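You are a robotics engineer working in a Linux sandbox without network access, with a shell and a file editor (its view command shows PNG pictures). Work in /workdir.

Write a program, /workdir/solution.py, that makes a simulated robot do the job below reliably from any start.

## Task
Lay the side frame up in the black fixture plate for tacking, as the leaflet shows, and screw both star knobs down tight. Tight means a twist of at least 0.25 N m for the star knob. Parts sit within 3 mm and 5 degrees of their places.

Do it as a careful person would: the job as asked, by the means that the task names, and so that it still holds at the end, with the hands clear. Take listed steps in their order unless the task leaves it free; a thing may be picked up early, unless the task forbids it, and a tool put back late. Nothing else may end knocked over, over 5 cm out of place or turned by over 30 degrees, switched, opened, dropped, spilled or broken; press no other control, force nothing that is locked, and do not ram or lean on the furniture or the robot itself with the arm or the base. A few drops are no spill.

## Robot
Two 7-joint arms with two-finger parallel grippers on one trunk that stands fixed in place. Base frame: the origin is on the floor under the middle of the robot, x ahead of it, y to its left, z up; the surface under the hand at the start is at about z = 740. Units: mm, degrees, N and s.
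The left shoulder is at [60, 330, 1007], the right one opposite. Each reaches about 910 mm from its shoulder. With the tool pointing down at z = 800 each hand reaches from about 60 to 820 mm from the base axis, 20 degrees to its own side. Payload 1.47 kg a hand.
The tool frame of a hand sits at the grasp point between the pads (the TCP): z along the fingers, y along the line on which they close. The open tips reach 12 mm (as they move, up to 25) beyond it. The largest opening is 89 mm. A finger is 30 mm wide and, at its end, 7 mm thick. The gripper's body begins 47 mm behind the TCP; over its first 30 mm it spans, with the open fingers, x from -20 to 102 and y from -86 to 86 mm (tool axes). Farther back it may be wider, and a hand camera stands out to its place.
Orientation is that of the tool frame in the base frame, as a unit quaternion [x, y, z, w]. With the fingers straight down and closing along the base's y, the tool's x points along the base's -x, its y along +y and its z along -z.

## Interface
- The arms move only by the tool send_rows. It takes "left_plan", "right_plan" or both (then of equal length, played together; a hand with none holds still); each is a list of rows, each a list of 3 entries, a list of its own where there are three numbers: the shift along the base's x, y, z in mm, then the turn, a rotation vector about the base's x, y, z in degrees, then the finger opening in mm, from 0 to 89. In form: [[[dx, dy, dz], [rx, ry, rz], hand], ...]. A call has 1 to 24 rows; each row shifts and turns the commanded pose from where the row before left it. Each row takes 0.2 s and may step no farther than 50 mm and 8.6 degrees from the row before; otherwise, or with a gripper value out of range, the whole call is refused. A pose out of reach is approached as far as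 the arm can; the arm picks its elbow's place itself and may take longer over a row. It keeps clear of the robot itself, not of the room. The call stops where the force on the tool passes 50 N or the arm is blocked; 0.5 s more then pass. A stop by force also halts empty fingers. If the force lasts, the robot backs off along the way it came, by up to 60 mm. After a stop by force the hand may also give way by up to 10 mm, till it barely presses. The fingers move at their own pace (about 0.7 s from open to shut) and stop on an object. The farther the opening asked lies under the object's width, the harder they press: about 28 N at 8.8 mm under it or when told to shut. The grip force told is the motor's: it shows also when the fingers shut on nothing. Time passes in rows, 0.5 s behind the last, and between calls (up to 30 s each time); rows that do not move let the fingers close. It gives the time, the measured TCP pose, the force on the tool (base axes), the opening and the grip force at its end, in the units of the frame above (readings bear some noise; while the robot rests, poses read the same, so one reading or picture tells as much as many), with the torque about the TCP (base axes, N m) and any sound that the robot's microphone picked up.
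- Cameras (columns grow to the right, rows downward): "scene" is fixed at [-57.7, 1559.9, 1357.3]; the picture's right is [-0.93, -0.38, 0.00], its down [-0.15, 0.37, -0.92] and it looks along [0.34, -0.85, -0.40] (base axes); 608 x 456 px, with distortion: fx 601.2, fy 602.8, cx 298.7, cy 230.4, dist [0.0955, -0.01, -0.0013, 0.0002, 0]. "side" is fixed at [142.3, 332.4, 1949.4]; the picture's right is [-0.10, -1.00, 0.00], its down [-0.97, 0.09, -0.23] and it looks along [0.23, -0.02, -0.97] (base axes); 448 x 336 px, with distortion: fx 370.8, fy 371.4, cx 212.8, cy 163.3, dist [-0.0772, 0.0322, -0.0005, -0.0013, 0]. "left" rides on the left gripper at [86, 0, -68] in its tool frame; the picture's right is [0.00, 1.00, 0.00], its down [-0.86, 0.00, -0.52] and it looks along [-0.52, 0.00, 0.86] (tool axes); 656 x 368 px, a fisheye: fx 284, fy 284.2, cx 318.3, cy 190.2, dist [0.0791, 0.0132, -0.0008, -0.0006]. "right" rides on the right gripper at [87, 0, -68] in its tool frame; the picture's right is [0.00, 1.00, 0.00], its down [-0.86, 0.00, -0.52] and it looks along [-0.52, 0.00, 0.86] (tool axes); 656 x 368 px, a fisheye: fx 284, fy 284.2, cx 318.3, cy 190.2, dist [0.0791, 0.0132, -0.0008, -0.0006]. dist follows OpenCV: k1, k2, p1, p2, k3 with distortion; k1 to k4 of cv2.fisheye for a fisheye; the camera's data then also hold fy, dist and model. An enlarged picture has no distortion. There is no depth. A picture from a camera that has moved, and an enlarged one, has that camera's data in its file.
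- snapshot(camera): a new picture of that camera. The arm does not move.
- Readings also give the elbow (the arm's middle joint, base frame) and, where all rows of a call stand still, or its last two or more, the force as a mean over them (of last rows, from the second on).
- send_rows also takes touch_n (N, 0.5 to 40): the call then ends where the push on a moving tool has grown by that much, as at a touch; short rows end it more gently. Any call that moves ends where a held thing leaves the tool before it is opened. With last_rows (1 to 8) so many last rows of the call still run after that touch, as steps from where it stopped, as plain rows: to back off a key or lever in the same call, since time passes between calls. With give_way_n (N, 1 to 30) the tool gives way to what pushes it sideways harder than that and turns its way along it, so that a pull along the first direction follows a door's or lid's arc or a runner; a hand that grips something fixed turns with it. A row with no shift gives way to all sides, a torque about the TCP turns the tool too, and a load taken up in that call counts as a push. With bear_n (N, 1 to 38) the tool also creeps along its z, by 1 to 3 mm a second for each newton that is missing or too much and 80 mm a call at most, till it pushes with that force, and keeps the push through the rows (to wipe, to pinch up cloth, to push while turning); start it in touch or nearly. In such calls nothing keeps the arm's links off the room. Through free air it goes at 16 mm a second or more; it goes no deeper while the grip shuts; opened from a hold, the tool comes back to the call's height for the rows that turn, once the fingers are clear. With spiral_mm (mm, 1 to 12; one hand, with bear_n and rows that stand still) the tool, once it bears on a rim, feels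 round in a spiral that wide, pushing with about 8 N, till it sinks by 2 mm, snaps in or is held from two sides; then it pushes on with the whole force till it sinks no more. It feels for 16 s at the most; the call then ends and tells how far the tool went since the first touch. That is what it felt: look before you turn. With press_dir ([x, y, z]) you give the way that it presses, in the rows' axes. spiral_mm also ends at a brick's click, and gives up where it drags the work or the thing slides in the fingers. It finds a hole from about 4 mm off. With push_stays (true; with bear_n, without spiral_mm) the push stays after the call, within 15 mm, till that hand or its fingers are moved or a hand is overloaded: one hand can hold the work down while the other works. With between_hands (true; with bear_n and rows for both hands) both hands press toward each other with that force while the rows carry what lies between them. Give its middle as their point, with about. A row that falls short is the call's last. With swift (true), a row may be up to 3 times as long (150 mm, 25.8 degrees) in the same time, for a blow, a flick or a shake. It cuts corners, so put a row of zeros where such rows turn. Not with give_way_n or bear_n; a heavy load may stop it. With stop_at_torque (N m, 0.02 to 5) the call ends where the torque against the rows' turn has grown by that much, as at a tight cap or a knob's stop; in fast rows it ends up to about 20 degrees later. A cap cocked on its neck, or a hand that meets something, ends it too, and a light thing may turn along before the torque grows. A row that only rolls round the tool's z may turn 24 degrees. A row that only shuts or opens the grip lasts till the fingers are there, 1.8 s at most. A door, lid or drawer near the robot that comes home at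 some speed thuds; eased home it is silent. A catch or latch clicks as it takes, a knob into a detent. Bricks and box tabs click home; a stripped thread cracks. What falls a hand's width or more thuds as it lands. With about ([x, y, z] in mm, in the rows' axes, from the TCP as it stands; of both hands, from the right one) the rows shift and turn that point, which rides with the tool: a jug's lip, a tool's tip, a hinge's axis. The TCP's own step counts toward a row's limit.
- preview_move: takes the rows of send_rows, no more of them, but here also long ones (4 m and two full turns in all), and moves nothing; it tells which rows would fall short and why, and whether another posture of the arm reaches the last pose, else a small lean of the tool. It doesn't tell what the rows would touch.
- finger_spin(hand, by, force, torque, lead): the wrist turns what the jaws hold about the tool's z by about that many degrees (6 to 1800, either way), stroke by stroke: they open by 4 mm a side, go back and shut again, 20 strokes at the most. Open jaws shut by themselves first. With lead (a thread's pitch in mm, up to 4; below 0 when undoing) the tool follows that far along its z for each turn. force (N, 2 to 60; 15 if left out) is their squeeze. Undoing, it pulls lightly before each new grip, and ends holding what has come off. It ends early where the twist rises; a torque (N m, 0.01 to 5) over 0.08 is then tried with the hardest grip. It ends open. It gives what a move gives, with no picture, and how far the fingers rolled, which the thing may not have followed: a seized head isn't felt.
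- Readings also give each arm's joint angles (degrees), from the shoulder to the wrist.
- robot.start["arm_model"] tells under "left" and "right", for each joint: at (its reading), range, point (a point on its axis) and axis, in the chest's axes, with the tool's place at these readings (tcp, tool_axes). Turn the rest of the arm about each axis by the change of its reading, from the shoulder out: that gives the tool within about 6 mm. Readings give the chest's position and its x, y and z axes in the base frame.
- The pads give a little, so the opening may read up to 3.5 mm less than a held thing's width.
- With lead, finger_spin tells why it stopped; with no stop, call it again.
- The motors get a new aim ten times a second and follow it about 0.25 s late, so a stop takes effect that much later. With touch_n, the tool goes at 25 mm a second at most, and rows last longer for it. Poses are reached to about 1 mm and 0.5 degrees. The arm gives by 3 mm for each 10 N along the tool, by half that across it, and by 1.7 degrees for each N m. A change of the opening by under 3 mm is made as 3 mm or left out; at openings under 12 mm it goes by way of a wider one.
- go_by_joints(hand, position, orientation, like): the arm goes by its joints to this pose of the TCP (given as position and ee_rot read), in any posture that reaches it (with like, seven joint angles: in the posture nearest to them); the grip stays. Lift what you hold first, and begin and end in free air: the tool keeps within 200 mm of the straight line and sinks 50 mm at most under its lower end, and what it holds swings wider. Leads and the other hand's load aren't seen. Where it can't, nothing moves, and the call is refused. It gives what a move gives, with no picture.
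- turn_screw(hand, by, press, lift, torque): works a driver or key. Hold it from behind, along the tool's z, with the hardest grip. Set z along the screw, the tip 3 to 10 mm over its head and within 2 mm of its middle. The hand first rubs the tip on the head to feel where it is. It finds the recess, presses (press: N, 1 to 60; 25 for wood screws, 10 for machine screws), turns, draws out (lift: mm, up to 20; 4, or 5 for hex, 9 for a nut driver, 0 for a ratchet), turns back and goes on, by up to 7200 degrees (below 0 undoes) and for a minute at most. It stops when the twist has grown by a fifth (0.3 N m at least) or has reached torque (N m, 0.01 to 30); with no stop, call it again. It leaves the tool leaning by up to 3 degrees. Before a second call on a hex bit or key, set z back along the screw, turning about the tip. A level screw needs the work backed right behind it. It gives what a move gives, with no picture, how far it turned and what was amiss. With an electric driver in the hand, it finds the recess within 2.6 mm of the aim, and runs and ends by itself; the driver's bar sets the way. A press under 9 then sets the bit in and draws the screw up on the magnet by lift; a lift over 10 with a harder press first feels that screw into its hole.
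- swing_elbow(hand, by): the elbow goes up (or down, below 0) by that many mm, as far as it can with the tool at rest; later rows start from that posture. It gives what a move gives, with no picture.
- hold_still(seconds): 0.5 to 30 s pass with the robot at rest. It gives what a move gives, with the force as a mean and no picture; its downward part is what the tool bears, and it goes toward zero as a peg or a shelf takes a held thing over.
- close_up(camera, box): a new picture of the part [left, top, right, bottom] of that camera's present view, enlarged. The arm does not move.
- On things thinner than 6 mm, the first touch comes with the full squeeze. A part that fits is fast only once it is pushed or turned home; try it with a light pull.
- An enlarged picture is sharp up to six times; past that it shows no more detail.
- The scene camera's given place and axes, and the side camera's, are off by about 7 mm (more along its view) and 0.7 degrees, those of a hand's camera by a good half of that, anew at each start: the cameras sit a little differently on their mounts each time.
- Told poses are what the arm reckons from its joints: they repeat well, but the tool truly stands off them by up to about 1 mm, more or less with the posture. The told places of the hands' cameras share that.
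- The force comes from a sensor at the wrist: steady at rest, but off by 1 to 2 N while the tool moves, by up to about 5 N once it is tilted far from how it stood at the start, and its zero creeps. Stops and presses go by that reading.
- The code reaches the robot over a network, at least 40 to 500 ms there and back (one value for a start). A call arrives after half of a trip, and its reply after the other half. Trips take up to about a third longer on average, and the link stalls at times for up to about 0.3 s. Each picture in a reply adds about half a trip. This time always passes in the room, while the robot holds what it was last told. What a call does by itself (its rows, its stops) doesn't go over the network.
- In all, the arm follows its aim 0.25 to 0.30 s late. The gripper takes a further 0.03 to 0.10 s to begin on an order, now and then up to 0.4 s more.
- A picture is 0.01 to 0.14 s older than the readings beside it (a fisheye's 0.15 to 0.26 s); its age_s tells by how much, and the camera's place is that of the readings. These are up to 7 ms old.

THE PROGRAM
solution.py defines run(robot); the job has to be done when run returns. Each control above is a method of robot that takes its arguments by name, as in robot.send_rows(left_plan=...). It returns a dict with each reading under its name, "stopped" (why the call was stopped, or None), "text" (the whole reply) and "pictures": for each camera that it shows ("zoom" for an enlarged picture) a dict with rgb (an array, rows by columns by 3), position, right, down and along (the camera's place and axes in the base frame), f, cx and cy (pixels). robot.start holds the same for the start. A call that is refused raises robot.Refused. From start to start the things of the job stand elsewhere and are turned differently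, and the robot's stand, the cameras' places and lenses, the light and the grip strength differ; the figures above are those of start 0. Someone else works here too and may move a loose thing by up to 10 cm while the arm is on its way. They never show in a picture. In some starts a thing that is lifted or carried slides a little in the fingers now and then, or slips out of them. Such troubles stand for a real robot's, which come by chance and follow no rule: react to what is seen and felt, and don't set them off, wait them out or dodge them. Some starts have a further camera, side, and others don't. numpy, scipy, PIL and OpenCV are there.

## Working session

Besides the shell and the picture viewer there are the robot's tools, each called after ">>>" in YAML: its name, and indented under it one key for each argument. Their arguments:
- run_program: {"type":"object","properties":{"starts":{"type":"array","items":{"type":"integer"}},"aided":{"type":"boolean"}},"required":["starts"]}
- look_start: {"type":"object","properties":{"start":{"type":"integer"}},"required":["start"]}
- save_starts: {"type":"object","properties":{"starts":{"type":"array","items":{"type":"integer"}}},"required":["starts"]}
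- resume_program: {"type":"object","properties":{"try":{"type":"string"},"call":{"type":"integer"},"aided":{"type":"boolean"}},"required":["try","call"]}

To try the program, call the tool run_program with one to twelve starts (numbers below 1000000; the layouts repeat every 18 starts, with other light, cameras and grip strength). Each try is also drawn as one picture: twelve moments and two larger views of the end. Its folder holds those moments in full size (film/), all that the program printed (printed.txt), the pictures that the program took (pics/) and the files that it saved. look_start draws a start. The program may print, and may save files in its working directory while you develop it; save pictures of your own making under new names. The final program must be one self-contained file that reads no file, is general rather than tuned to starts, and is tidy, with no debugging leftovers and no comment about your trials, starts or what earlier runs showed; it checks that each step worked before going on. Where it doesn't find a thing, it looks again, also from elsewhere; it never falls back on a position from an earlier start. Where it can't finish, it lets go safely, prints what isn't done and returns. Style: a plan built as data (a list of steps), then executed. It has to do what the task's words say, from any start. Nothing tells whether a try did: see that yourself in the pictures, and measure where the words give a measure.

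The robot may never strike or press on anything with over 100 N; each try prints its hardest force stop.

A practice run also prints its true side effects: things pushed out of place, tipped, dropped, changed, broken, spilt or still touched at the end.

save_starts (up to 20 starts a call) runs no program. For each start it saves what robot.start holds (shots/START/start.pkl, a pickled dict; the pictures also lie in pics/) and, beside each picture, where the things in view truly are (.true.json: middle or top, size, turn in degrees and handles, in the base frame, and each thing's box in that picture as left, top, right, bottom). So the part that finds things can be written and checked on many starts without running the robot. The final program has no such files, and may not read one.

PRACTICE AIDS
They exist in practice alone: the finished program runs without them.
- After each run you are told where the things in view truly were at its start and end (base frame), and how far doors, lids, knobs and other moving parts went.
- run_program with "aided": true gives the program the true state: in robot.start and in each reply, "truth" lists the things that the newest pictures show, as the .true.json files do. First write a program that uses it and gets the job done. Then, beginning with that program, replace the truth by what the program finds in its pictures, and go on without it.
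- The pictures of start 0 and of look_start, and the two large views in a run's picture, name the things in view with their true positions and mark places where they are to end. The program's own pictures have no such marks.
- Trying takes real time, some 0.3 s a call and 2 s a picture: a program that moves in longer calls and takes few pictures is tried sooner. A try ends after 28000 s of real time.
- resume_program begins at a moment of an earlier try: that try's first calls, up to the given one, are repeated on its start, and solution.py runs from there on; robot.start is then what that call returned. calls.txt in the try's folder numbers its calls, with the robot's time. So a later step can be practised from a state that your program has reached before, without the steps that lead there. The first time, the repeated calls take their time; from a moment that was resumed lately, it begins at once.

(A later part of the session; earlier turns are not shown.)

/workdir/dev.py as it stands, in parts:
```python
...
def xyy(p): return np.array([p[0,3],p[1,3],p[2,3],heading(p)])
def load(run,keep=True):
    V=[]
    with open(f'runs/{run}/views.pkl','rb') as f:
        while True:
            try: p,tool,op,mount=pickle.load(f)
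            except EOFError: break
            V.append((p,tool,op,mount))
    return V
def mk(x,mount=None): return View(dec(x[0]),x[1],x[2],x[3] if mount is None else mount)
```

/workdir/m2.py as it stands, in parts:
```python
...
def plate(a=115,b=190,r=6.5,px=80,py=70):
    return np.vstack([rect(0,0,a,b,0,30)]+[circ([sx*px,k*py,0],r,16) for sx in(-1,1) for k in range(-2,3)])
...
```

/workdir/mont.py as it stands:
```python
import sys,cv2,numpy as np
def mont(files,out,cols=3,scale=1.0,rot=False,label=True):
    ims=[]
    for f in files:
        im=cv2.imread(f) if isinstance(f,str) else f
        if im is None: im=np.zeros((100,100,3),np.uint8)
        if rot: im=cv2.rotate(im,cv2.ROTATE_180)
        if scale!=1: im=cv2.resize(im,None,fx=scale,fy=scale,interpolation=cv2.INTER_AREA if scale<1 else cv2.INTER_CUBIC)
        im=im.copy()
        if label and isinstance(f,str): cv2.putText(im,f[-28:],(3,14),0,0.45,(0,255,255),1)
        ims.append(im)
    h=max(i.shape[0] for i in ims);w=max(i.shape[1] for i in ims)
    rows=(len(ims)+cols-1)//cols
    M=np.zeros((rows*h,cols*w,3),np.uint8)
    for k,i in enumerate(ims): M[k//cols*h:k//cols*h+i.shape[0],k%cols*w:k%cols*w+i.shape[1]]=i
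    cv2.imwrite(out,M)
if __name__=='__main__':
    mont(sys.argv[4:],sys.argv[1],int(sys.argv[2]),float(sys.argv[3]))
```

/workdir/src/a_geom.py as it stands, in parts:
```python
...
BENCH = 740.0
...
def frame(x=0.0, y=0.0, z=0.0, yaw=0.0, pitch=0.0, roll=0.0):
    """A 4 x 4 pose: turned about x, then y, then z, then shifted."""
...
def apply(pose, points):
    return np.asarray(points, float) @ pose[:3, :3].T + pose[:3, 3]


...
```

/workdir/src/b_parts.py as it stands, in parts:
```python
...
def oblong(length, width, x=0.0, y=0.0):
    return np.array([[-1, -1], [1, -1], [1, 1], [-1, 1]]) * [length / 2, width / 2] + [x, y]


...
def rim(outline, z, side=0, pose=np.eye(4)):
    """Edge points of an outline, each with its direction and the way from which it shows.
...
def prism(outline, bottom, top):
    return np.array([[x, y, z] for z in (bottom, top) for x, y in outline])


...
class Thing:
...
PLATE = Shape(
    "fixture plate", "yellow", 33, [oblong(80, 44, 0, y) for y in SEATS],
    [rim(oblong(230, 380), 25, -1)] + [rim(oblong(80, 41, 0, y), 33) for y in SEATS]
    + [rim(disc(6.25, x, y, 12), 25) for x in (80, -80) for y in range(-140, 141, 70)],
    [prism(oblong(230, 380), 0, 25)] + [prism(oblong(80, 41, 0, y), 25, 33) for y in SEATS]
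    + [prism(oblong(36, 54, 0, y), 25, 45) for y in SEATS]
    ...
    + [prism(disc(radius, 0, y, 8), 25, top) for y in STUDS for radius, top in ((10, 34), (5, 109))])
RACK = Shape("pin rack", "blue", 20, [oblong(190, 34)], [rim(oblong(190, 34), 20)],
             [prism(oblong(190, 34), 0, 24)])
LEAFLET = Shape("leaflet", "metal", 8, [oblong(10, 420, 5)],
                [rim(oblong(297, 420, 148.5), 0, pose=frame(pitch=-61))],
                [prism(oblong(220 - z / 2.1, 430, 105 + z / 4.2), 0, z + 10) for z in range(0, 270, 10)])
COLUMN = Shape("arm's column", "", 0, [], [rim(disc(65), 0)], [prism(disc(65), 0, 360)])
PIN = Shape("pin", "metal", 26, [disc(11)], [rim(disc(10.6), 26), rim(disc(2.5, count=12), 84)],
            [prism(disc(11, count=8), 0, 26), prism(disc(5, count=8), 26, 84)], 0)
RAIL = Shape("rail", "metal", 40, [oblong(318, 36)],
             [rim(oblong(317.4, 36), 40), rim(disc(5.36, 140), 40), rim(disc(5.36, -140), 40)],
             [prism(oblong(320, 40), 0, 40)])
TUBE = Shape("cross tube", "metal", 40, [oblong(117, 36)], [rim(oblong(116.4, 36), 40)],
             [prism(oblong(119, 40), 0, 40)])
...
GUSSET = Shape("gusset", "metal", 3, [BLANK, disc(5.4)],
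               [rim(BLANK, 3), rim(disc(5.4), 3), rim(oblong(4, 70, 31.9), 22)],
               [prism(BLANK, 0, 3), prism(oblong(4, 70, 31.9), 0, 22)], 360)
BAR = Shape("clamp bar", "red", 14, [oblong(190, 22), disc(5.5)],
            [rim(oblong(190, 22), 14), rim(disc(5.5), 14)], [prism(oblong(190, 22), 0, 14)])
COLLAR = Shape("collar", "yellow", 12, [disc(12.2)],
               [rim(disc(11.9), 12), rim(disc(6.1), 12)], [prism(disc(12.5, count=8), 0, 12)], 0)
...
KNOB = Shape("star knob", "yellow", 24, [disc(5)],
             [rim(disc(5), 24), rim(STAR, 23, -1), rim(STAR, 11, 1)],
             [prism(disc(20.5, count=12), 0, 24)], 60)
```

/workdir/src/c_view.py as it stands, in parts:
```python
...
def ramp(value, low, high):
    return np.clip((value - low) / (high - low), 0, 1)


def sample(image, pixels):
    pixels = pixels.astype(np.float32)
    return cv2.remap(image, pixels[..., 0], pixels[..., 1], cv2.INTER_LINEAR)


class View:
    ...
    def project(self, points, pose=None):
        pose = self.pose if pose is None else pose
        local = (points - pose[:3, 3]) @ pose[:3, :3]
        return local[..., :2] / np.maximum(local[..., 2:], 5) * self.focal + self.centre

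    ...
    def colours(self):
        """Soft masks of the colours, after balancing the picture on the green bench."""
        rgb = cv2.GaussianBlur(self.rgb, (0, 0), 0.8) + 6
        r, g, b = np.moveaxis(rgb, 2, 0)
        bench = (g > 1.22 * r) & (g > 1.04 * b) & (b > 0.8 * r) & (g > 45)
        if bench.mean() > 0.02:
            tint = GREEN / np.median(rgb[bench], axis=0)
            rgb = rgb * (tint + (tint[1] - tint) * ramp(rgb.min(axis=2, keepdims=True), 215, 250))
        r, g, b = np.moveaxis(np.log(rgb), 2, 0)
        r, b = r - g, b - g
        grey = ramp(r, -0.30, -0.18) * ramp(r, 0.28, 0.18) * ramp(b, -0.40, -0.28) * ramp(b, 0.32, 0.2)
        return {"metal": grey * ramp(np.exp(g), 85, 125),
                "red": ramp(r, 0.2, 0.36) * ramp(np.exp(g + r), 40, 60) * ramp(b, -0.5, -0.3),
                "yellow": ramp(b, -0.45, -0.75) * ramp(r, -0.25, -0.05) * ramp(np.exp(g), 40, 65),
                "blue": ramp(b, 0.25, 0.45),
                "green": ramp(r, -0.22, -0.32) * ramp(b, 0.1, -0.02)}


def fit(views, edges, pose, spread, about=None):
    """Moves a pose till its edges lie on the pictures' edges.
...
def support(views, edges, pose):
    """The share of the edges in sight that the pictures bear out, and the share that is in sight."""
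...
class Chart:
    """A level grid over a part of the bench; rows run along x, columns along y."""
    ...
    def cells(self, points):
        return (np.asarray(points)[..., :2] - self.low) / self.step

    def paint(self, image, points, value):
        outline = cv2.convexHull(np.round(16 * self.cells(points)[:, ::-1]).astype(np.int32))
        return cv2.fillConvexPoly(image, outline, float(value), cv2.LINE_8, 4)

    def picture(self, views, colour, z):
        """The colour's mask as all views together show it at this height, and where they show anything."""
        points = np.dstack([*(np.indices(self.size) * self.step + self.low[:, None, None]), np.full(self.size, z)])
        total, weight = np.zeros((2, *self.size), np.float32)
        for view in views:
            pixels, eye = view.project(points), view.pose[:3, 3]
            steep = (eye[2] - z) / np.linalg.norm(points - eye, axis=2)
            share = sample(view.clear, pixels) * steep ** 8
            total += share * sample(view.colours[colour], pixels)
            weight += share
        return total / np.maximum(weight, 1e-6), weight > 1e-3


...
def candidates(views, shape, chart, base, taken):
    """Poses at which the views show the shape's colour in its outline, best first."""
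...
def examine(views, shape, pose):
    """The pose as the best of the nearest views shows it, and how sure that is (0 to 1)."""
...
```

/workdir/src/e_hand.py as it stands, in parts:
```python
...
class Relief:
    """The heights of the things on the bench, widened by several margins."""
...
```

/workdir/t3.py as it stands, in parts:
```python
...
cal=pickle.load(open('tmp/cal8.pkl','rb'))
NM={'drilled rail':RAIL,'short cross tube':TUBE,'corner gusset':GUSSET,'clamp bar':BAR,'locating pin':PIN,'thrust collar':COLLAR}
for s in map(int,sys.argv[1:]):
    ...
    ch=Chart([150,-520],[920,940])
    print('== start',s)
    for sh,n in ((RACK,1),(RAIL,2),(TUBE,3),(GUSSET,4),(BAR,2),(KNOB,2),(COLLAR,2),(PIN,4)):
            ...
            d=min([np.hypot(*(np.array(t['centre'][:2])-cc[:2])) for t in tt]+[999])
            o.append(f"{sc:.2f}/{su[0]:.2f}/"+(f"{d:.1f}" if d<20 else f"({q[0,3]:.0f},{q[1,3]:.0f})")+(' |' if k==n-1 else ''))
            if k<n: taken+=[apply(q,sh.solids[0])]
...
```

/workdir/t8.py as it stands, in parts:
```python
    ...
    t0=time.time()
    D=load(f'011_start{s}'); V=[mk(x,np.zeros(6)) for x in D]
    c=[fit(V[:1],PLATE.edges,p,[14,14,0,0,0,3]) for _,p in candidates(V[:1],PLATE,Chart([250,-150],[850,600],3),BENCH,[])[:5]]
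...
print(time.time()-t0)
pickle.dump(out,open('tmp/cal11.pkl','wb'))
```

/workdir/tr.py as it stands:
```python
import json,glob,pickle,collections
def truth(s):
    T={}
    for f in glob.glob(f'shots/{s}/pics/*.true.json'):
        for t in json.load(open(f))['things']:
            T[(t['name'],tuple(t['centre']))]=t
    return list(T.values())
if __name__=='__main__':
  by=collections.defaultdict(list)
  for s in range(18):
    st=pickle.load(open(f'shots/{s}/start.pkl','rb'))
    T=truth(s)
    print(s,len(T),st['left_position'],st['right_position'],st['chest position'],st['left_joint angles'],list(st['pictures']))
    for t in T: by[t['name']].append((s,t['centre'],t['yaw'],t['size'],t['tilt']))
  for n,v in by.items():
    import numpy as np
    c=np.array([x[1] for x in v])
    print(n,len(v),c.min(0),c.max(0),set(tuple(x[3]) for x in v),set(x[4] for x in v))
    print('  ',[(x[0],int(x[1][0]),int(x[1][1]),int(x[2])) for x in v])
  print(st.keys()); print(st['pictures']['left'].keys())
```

```bash
cd /workdir; cat > src/f_bench.py <<'E'

# ---------------------------------------------------------------- the bench

class Bench:
    """What is known to stand where."""

    def __init__(self, hands):
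        self.fixed = [Thing(COLUMN, frame(*hand.chain.shoulder[:2], BENCH)) for hand in hands]
        self.loose = []
        self.outline = None

    def relief(self, without=None):
        return Relief([thing for thing in self.fixed + self.loose if thing is not without])

    def map_outline(self, views):
        chart = Chart([100, -800], [1100, 1100], 4)
        green = ndimage.binary_opening(chart.picture(views, "green", BENCH)[0] > 0.6, iterations=3)
        labels, _ = ndimage.label(green)
        top = np.argwhere(labels == np.argmax(np.bincount(labels[green])))
        self.outline = cv2.convexHull((chart.low + chart.step * top).astype(np.float32))

    def inside(self, point):
        """How far the point lies within the bench's edge."""
        return cv2.pointPolygonTest(self.outline, (float(point[0]), float(point[1])), True)

    def find(self, views, shape, chart, count=1, without=None):
        """Up to count things of this shape that are not yet known, the surest first."""
        taken = [apply(thing.pose, solid) for thing in self.fixed + self.loose if thing is not without
                 for solid in thing.shape.solids]
        peaks = [pose for _, pose in candidates(views, shape, chart, BENCH, taken) if self.inside(pose[:3, 3]) > -15]
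        results = sorted((examine(views, shape, pose) for pose in peaks[:count + 6]), key=lambda result: -result[0])
        self.results = results
        found = []
        for sureness, pose in results:
            used = np.zeros(chart.size, np.float32)
            for solid in taken:
                chart.paint(used, solid, 1)
            inner = apply(pose, 0.85 * shape.edges[:, 0])
            if sureness > 0.45 and len(found) < count and sample(used, chart.cells(inner)[None, :, ::-1]).mean() < 0.15:
                found.append(Thing(shape, pose))
                taken += [apply(pose, solid) for solid in shape.solids]
        return found

E
cat > t9.py <<'E'
exec(open('dev.py').read())
cal=pickle.load(open('tmp/cal11.pkl','rb'))
NM={'drilled rail':RAIL,'short cross tube':TUBE,'corner gusset':GUSSET,'clamp bar':BAR,'locating pin':PIN,'thrust collar':COLLAR}
ims=[]
for s in map(int,sys.argv[1:]):
    t0=time.time()
    D=load(f'011_start{s}'); V=[mk(x,cal[s][i>=9][1]) for i,x in enumerate(D)]
    B=Bench([]); plate=cal[s][0][0]; B.fixed.append(Thing(PLATE,plate)); B.map_outline(V)
    c=candidates(V,LEAFLET,Chart(plate[:2,3]+[115,-550],plate[:2,3]+[400,550],3),BENCH,[])
    c=[fit(V,LEAFLET.edges,p,[10,25,0,0,0,3]) for _,p in c[:4]]; su=[support(V,LEAFLET.edges,p)[0] for p in c]
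    B.fixed.append(Thing(LEAFLET,c[np.argmax(su)]))
    ch=Chart(B.outline.min(0)[0]-60,B.outline.max(0)[0]+60,2)
    print('== start',s,np.round(su,2),xyy(c[np.argmax(su)]),B.outline.min(0)[0],B.outline.max(0)[0])
    for sh,n in ((RACK,1),(RAIL,2),(TUBE,3),(GUSSET,4),(BAR,2),(COLLAR,2),(KNOB,2),(PIN,4)):
        F=B.find(V,sh,ch,n); B.loose+=F; o=[]
        for sc,q in B.results[:n+2]:
            tt=[t for t in truth(s%18) if NM.get(t['name']) is sh]
            cc=apply(q,[28.3,0,0] if sh is GUSSET else [0,0,0])
            d=min([np.hypot(*(np.array(t['centre'][:2])-cc[:2])) for t in tt]+[999])
            o.append(('*' if any(f.pose is q for f in F) else '')+f"{sc:.2f}/"+(f"{d:.1f}" if d<20 else f"({q[0,3]:.0f},{q[1,3]:.0f})"))
        print('  ',sh.name,*o)
    print('  t',round(time.time()-t0,1))
E
python3 t9.py 22 27 28 29 30 31
```

```text
== start 22 [0.61 0.57 0.42 0.2 ] [825.4  246.92 740.    -2.95] [ 340. -456.] [1096.  956.]
   pin rack 0.40/(682,-77)
   rail *0.92/0.8 *0.79/0.7 0.32/(804,301) 0.27/(803,270)
   cross tube *0.97/1.4 *0.93/0.7 *0.90/0.8 0.33/(337,-286) 0.31/(815,255)
   gusset *0.71/0.4 *0.70/0.7 *0.70/0.7 *0.65/0.1 0.06/(1057,194) 0.01/(1086,178)
   clamp bar *0.98/1.4 *0.98/1.0 0.28/(637,-189) 0.27/(864,-181)
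   collar *0.96/(474,156) *0.79/0.1
   star knob *0.94/(463,414) 0.15/(728,290)
   pin *0.86/1.2 *0.80/0.4 *0.73/1.4 *0.67/0.3 0.16/(340,-238) 0.16/(466,-447)
  t 9.5
== start 27 [0.41 0.45 0.18 0.36] [728.04 167.97 740.    -2.96] [ 240. -552.] [1032.  856.]
   pin rack *0.51/(583,-182)
   rail *0.86/1.2 *0.81/1.1 0.37/(583,667) 0.28/(703,125)
   cross tube *0.96/2.4 *0.94/2.0 *0.93/1.4 0.43/(713,162) 0.38/(713,191)
   gusset *0.84/0.9 *0.78/1.2 *0.76/0.6 *0.67/0.6 0.25/(333,201) 0.17/(993,121)
   clamp bar *0.99/1.0 *0.98/1.8 0.25/(429,-44) 0.24/(459,-239)
   collar *1.00/(298,52) *0.88/0.8 0.13/(1041,584)
   star knob *0.86/(352,315) 0.10/(1025,555) 0.10/(1025,607) 0.03/(1039,578)
   pin *0.94/1.0 *0.85/1.2 *0.82/0.8 *0.81/0.6 0.37/(954,120) 0.23/(706,75)
  t 9.6
== start 28 [0.46 0.29 0.29 0.25] [642.72 243.3  740.    -2.33] [ 188. -504.] [980. 904.]
   pin rack *0.51/(528,-131)
   rail *0.93/0.6 *0.90/0.7 0.23/(284,617) 0.21/(187,665)
   cross tube *0.94/2.4 *0.93/1.1 *0.93/2.6 0.54/(245,-35) 0.30/(536,461)
   gusset *0.85/1.9 *0.80/0.8 *0.80/1.3 *0.80/0.8 0.26/(980,68) 0.15/(941,104)
   clamp bar *0.98/3.0 *0.95/1.3 0.28/(475,-270) 0.26/(479,-39)
   collar *0.98/2.5 *0.96/(273,47) 0.13/(993,680) 0.08/(993,643)
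   star knob *0.89/(425,-81) *0.89/(280,366) 0.14/(977,605) 0.10/(976,686)
   pin *0.97/1.5 *0.89/1.2 *0.86/0.8 *0.83/0.6 0.21/(912,87) 0.20/(900,142)
  t 10.0
== start 29 [0.26 0.56 0.41] [667.29  37.19 740.     0.93] [ 188. -568.] [980. 852.]
   pin rack *0.51/(529,-182)
   rail *0.65/1.9 *0.65/2.6 0.19/(185,653) 0.13/(286,532)
   cross tube *0.96/0.8 *0.93/1.2 *0.92/1.9 0.48/(655,50) 0.21/(676,317)
   gusset *0.76/2.9 *0.74/1.5 *0.71/0.9 *0.68/1.6 0.18/(439,437) 0.16/(911,-59)
   clamp bar *1.00/1.0 *0.93/1.3 0.35/(734,-354) 0.32/(448,-341)
   collar *0.98/2.2 *0.69/(463,-87) 0.17/(991,609) 0.06/(990,555)
   star knob *0.88/(328,357) *0.69/(277,-17) 0.10/(974,553) 0.07/(973,636)
   pin *0.89/2.3 *0.86/1.9 *0.81/0.5 *0.72/0.8 0.20/(895,45) 0.19/(893,122)
  t 9.2
== start 30 [0.48 0.43 0.36 0.34] [783.24 283.63 740.     5.37] [ 292. -500.] [1080.  900.]
   pin rack *0.50/(633,-126)
   rail *0.96/0.8 *0.92/0.8 0.24/(760,301) 0.20/(390,554)
   cross tube *0.96/4.1 *0.86/1.4 *0.82/1.4 0.49/(779,133) 0.36/(765,290)
   gusset *0.87/0.2 *0.80/1.1 *0.78/0.9 *0.75/2.5 0.34/(370,190) 0.15/(413,-512)
   clamp bar *0.93/2.1 *0.92/1.6 0.26/(487,-292) 0.21/(658,-397)
   collar *0.84/2.0
   star knob *0.92/(355,292) *0.79/(359,13) 0.11/(1077,603) 0.10/(1076,641)
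   pin *0.94/1.8 *0.83/1.8 *0.83/1.9 *0.81/2.4 0.23/(1020,148) 0.19/(776,124)
  t 9.2
== start 31 [0.53 0.52] [703.89 208.72 740.    -2.23] [ 288. -408.] [1080. 1004.]
   pin rack *0.53/(628,-29)
   rail *0.85/0.9 *0.82/0.3 0.27/(386,771) 0.17/(287,743)
   cross tube *0.96/1.7 *0.86/2.1 *0.86/0.4 0.37/(973,322) 0.33/(287,-257)
   gusset *0.88/0.9 *0.82/0.4 *0.81/1.1 *0.78/1.2 0.35/(1011,417) 0.20/(990,425)
   clamp bar *0.98/2.5 *0.98/1.1 0.29/(356,-205) 0.23/(582,-132)
   collar *0.92/2.2 *0.78/(390,104) 0.11/(1094,711) 0.08/(1100,777)
   star knob *0.93/(526,19) *0.86/(351,359) 0.14/(1077,706) 0.10/(1077,796)
   pin *0.89/1.4 *0.81/1.4 *0.77/1.5 *0.68/1.3 0.20/(1055,303) 0.15/(928,335)
  t 9.2
```

```bash
cd /workdir; cat > t10.py <<'E'
exec(open('dev.py').read())
cal=pickle.load(open('tmp/cal11.pkl','rb'))
ims=[];im2=[]
for s,lf in ((22,(825.4,246.92,740,-2.95)),(27,(728.04,167.97,740,-2.96)),(30,(783.24,283.63,740,5.37))):
    D=load(f'011_start{s}'); V=[mk(x,cal[s][i>=9][1]) for i,x in enumerate(D)]
    ch=Chart([200,-450],[950,900],2.6)
    y=ch.picture(V,'yellow',764)[0]
    for v in V:
        for k in range(3): v.colours[k]=np.ascontiguousarray(v.rgb[...,k])
    im=np.dstack([ch.picture(V,k,745)[0] for k in (2,1,0)]).astype(np.uint8)
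    cv2.polylines(im,[ch.cells(apply(frame(*lf),prism(oblong(200,420,100),0,0)[:4]))[:,::-1].astype(np.int32)],True,(255,0,255))
    ims.append(np.ascontiguousarray(im[::-1,::-1])); im2.append(np.dstack([y[::-1,::-1]*255]*3).astype(np.uint8))
mont(ims+im2,'tmp/a.png',3,1)
p=frame(633,-126,740,90); best=[]
for l in (184,186,188,190,192,194,196,200):
  for w in (30,32,34,36):
    for z in (12,15,18,20,24):
        e=rim(oblong(l,w),z); q=fit(V[9:13],e,p,[5,5,0,0,0,1]); best.append((round(support(V[9:13],e,q)[0],2),l,w,z,xyy(q)))
print(sorted(best,key=lambda b:-b[0])[:4])
E
python3 t10.py
```

```text
[(np.float64(0.95), 192, 30, 20, array([ 630.85, -127.17,  740.  ,   90.13])), (np.float64(0.94), 186, 30, 20, array([ 630.84, -124.17,  740.  ,   90.15])), (np.float64(0.93), 196, 30, 20, array([ 630.86, -129.17,  740.  ,   90.14])), (np.float64(0.92), 184, 30, 20, array([ 630.86, -123.25,  740.  ,   90.15]))]
```

View /workdir/tmp/a.png

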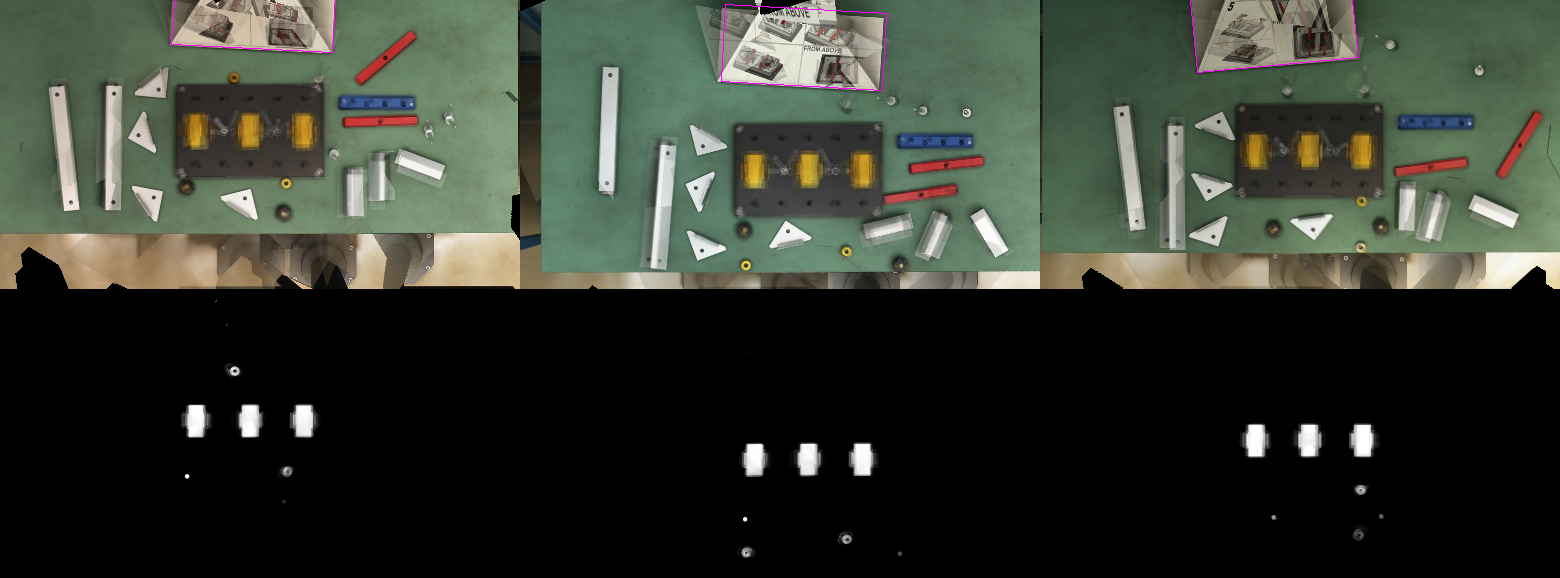

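```bash
cd /workdir; cat > t11.py <<'E'
exec(open('dev.py').read())
cal=pickle.load(open('tmp/cal11.pkl','rb'))
for s,P in ((22,(398,166,764)),(27,(264,-88,764)),(30,(312,67,752))):
    D=load(f'011_start{s}'); V=[mk(x,cal[s][i>=9][1]) for i,x in enumerate(D)]
    for i,v in enumerate(V):
        u=v.project(np.array(P,float))
        if 15<u.min() and u.max()<640 and v.clear[int(u[1]),int(u[0])]:
            w=v.rgb[int(u[1])-9:int(u[1])+10,int(u[0])-9:int(u[0])+10].reshape(-1,3); k=np.argsort(-w[:,0])[:15]
            y=v.colours['yellow'][int(u[1])-9:int(u[1])+10,int(u[0])-9:int(u[0])+10].ravel()[k].mean()
            print(s,i,w[k].mean(0).round(),round(float(y),2),end=' | ')
    print()
E
python3 t11.py
```

```text
22 0 [253. 244. 208.] 0.0 | 22 6 [255. 255. 211.] 0.0 | 22 10 [254. 240. 127.] 0.39 | 22 11 [223. 179.  88.] 1.0 | 22 12 [220. 175.  76.] 0.99 | 22 13 [255. 245. 153.] 0.07 | 
27 6 [247. 218.  78.] 1.0 | 27 11 [237. 192.  97.] 0.99 | 27 13 [255. 250. 178.] 0.0 | 27 14 [227. 184.  90.] 1.0 | 
30 0 [233. 219. 113.] 0.45 | 30 4 [207. 162.  53.] 1.0 | 30 6 [221. 188.  62.] 1.0 | 30 10 [227. 179.  47.] 1.0 | 30 11 [215. 160.  39.] 1.0 | 30 13 [255. 255. 226.] 0.0 | 
```

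```bash
cd /workdir; python3 - <<'E'
s=open('src/c_view.py').read()
s=s.replace('''"yellow": ramp(b, -0.45, -0.75) * ramp(r, -0.25, -0.05) * ramp(np.exp(g), 40, 65),''','''"yellow": ramp(b + 0.25 * -glare, -0.35, -0.6) * ramp(r, -0.3, -0.15) * ramp(np.exp(g), 50, 80),''')
s=s.replace("b + 0.25 * -glare","b - 0.3 * glare")
s=s.replace('''        bench = (g > 1.22 * r)''','''        glare = ramp(np.minimum(r, g), 235, 255)
        bench = (g > 1.22 * r)''')
s=s.replace('''"green": ramp(r, -0.22, -0.32) * ramp(b, 0.1, -0.02)}''','''"green": ramp(r, -0.22, -0.32) * ramp(b, 0.1, -0.02),
                "glare": glare}''')
s=s.replace('''            total += share * sample''','''            if colour != "metal":
                share *= 1 - 0.95 * sample(view.colours["glare"], pixels)
            total += share * sample''')
open('src/c_view.py','w').write(s)
s=open('src/b_parts.py').read()
s=s.replace('''[oblong(190, 34)], [rim(oblong(190, 34), 20)],
             [prism(oblong(190, 34), 0, 24)])''','''[oblong(190, 30)], [rim(oblong(190, 30), 20)],
             [prism(oblong(190, 30), 0, 23)])''')
open('src/b_parts.py','w').write(s)
E
python3 t9.py 22 27 28 29 30 31 | grep "collar\|knob\|rack"
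```

```text
   pin rack *0.84/(681,-78)
   collar *1.00/(474,156) *0.79/0.1
   star knob *0.94/(463,414) *0.91/(397,163) 0.15/(728,290)
   pin rack *0.85/(581,-182)
   collar *1.00/(298,52) *0.88/0.8 0.12/(1041,584)
   star knob *0.86/(352,315) *0.83/(262,-86) 0.14/(1025,555) 0.10/(1025,607)
   pin rack *0.79/(530,-127)
   collar *0.98/2.5 *0.96/(273,46) 0.22/(913,324) 0.13/(993,680)
   star knob *0.89/(425,-81) *0.89/(280,366) 0.27/(895,323) 0.22/(911,364)
   pin rack *0.79/(531,-182)
   collar *0.98/2.2 *0.92/(466,-89) 0.09/(988,627) 0.08/(985,559)
   star knob *0.88/(328,357) *0.86/(280,-14) 0.11/(974,553) 0.08/(450,-82)
   pin rack *0.87/(631,-126)
   collar *0.90/2.0 *0.88/(307,65)
   star knob *0.92/(355,292) *0.81/(359,13) 0.10/(1076,641) 0.10/(1077,603)
   pin rack *0.87/(630,-29)
   collar *0.94/(390,104) *0.92/2.2 0.20/(1093,783) 0.10/(1094,735)
   star knob *0.93/(526,19) *0.86/(351,359) 0.15/(1077,706) 0.11/(1077,796)
```

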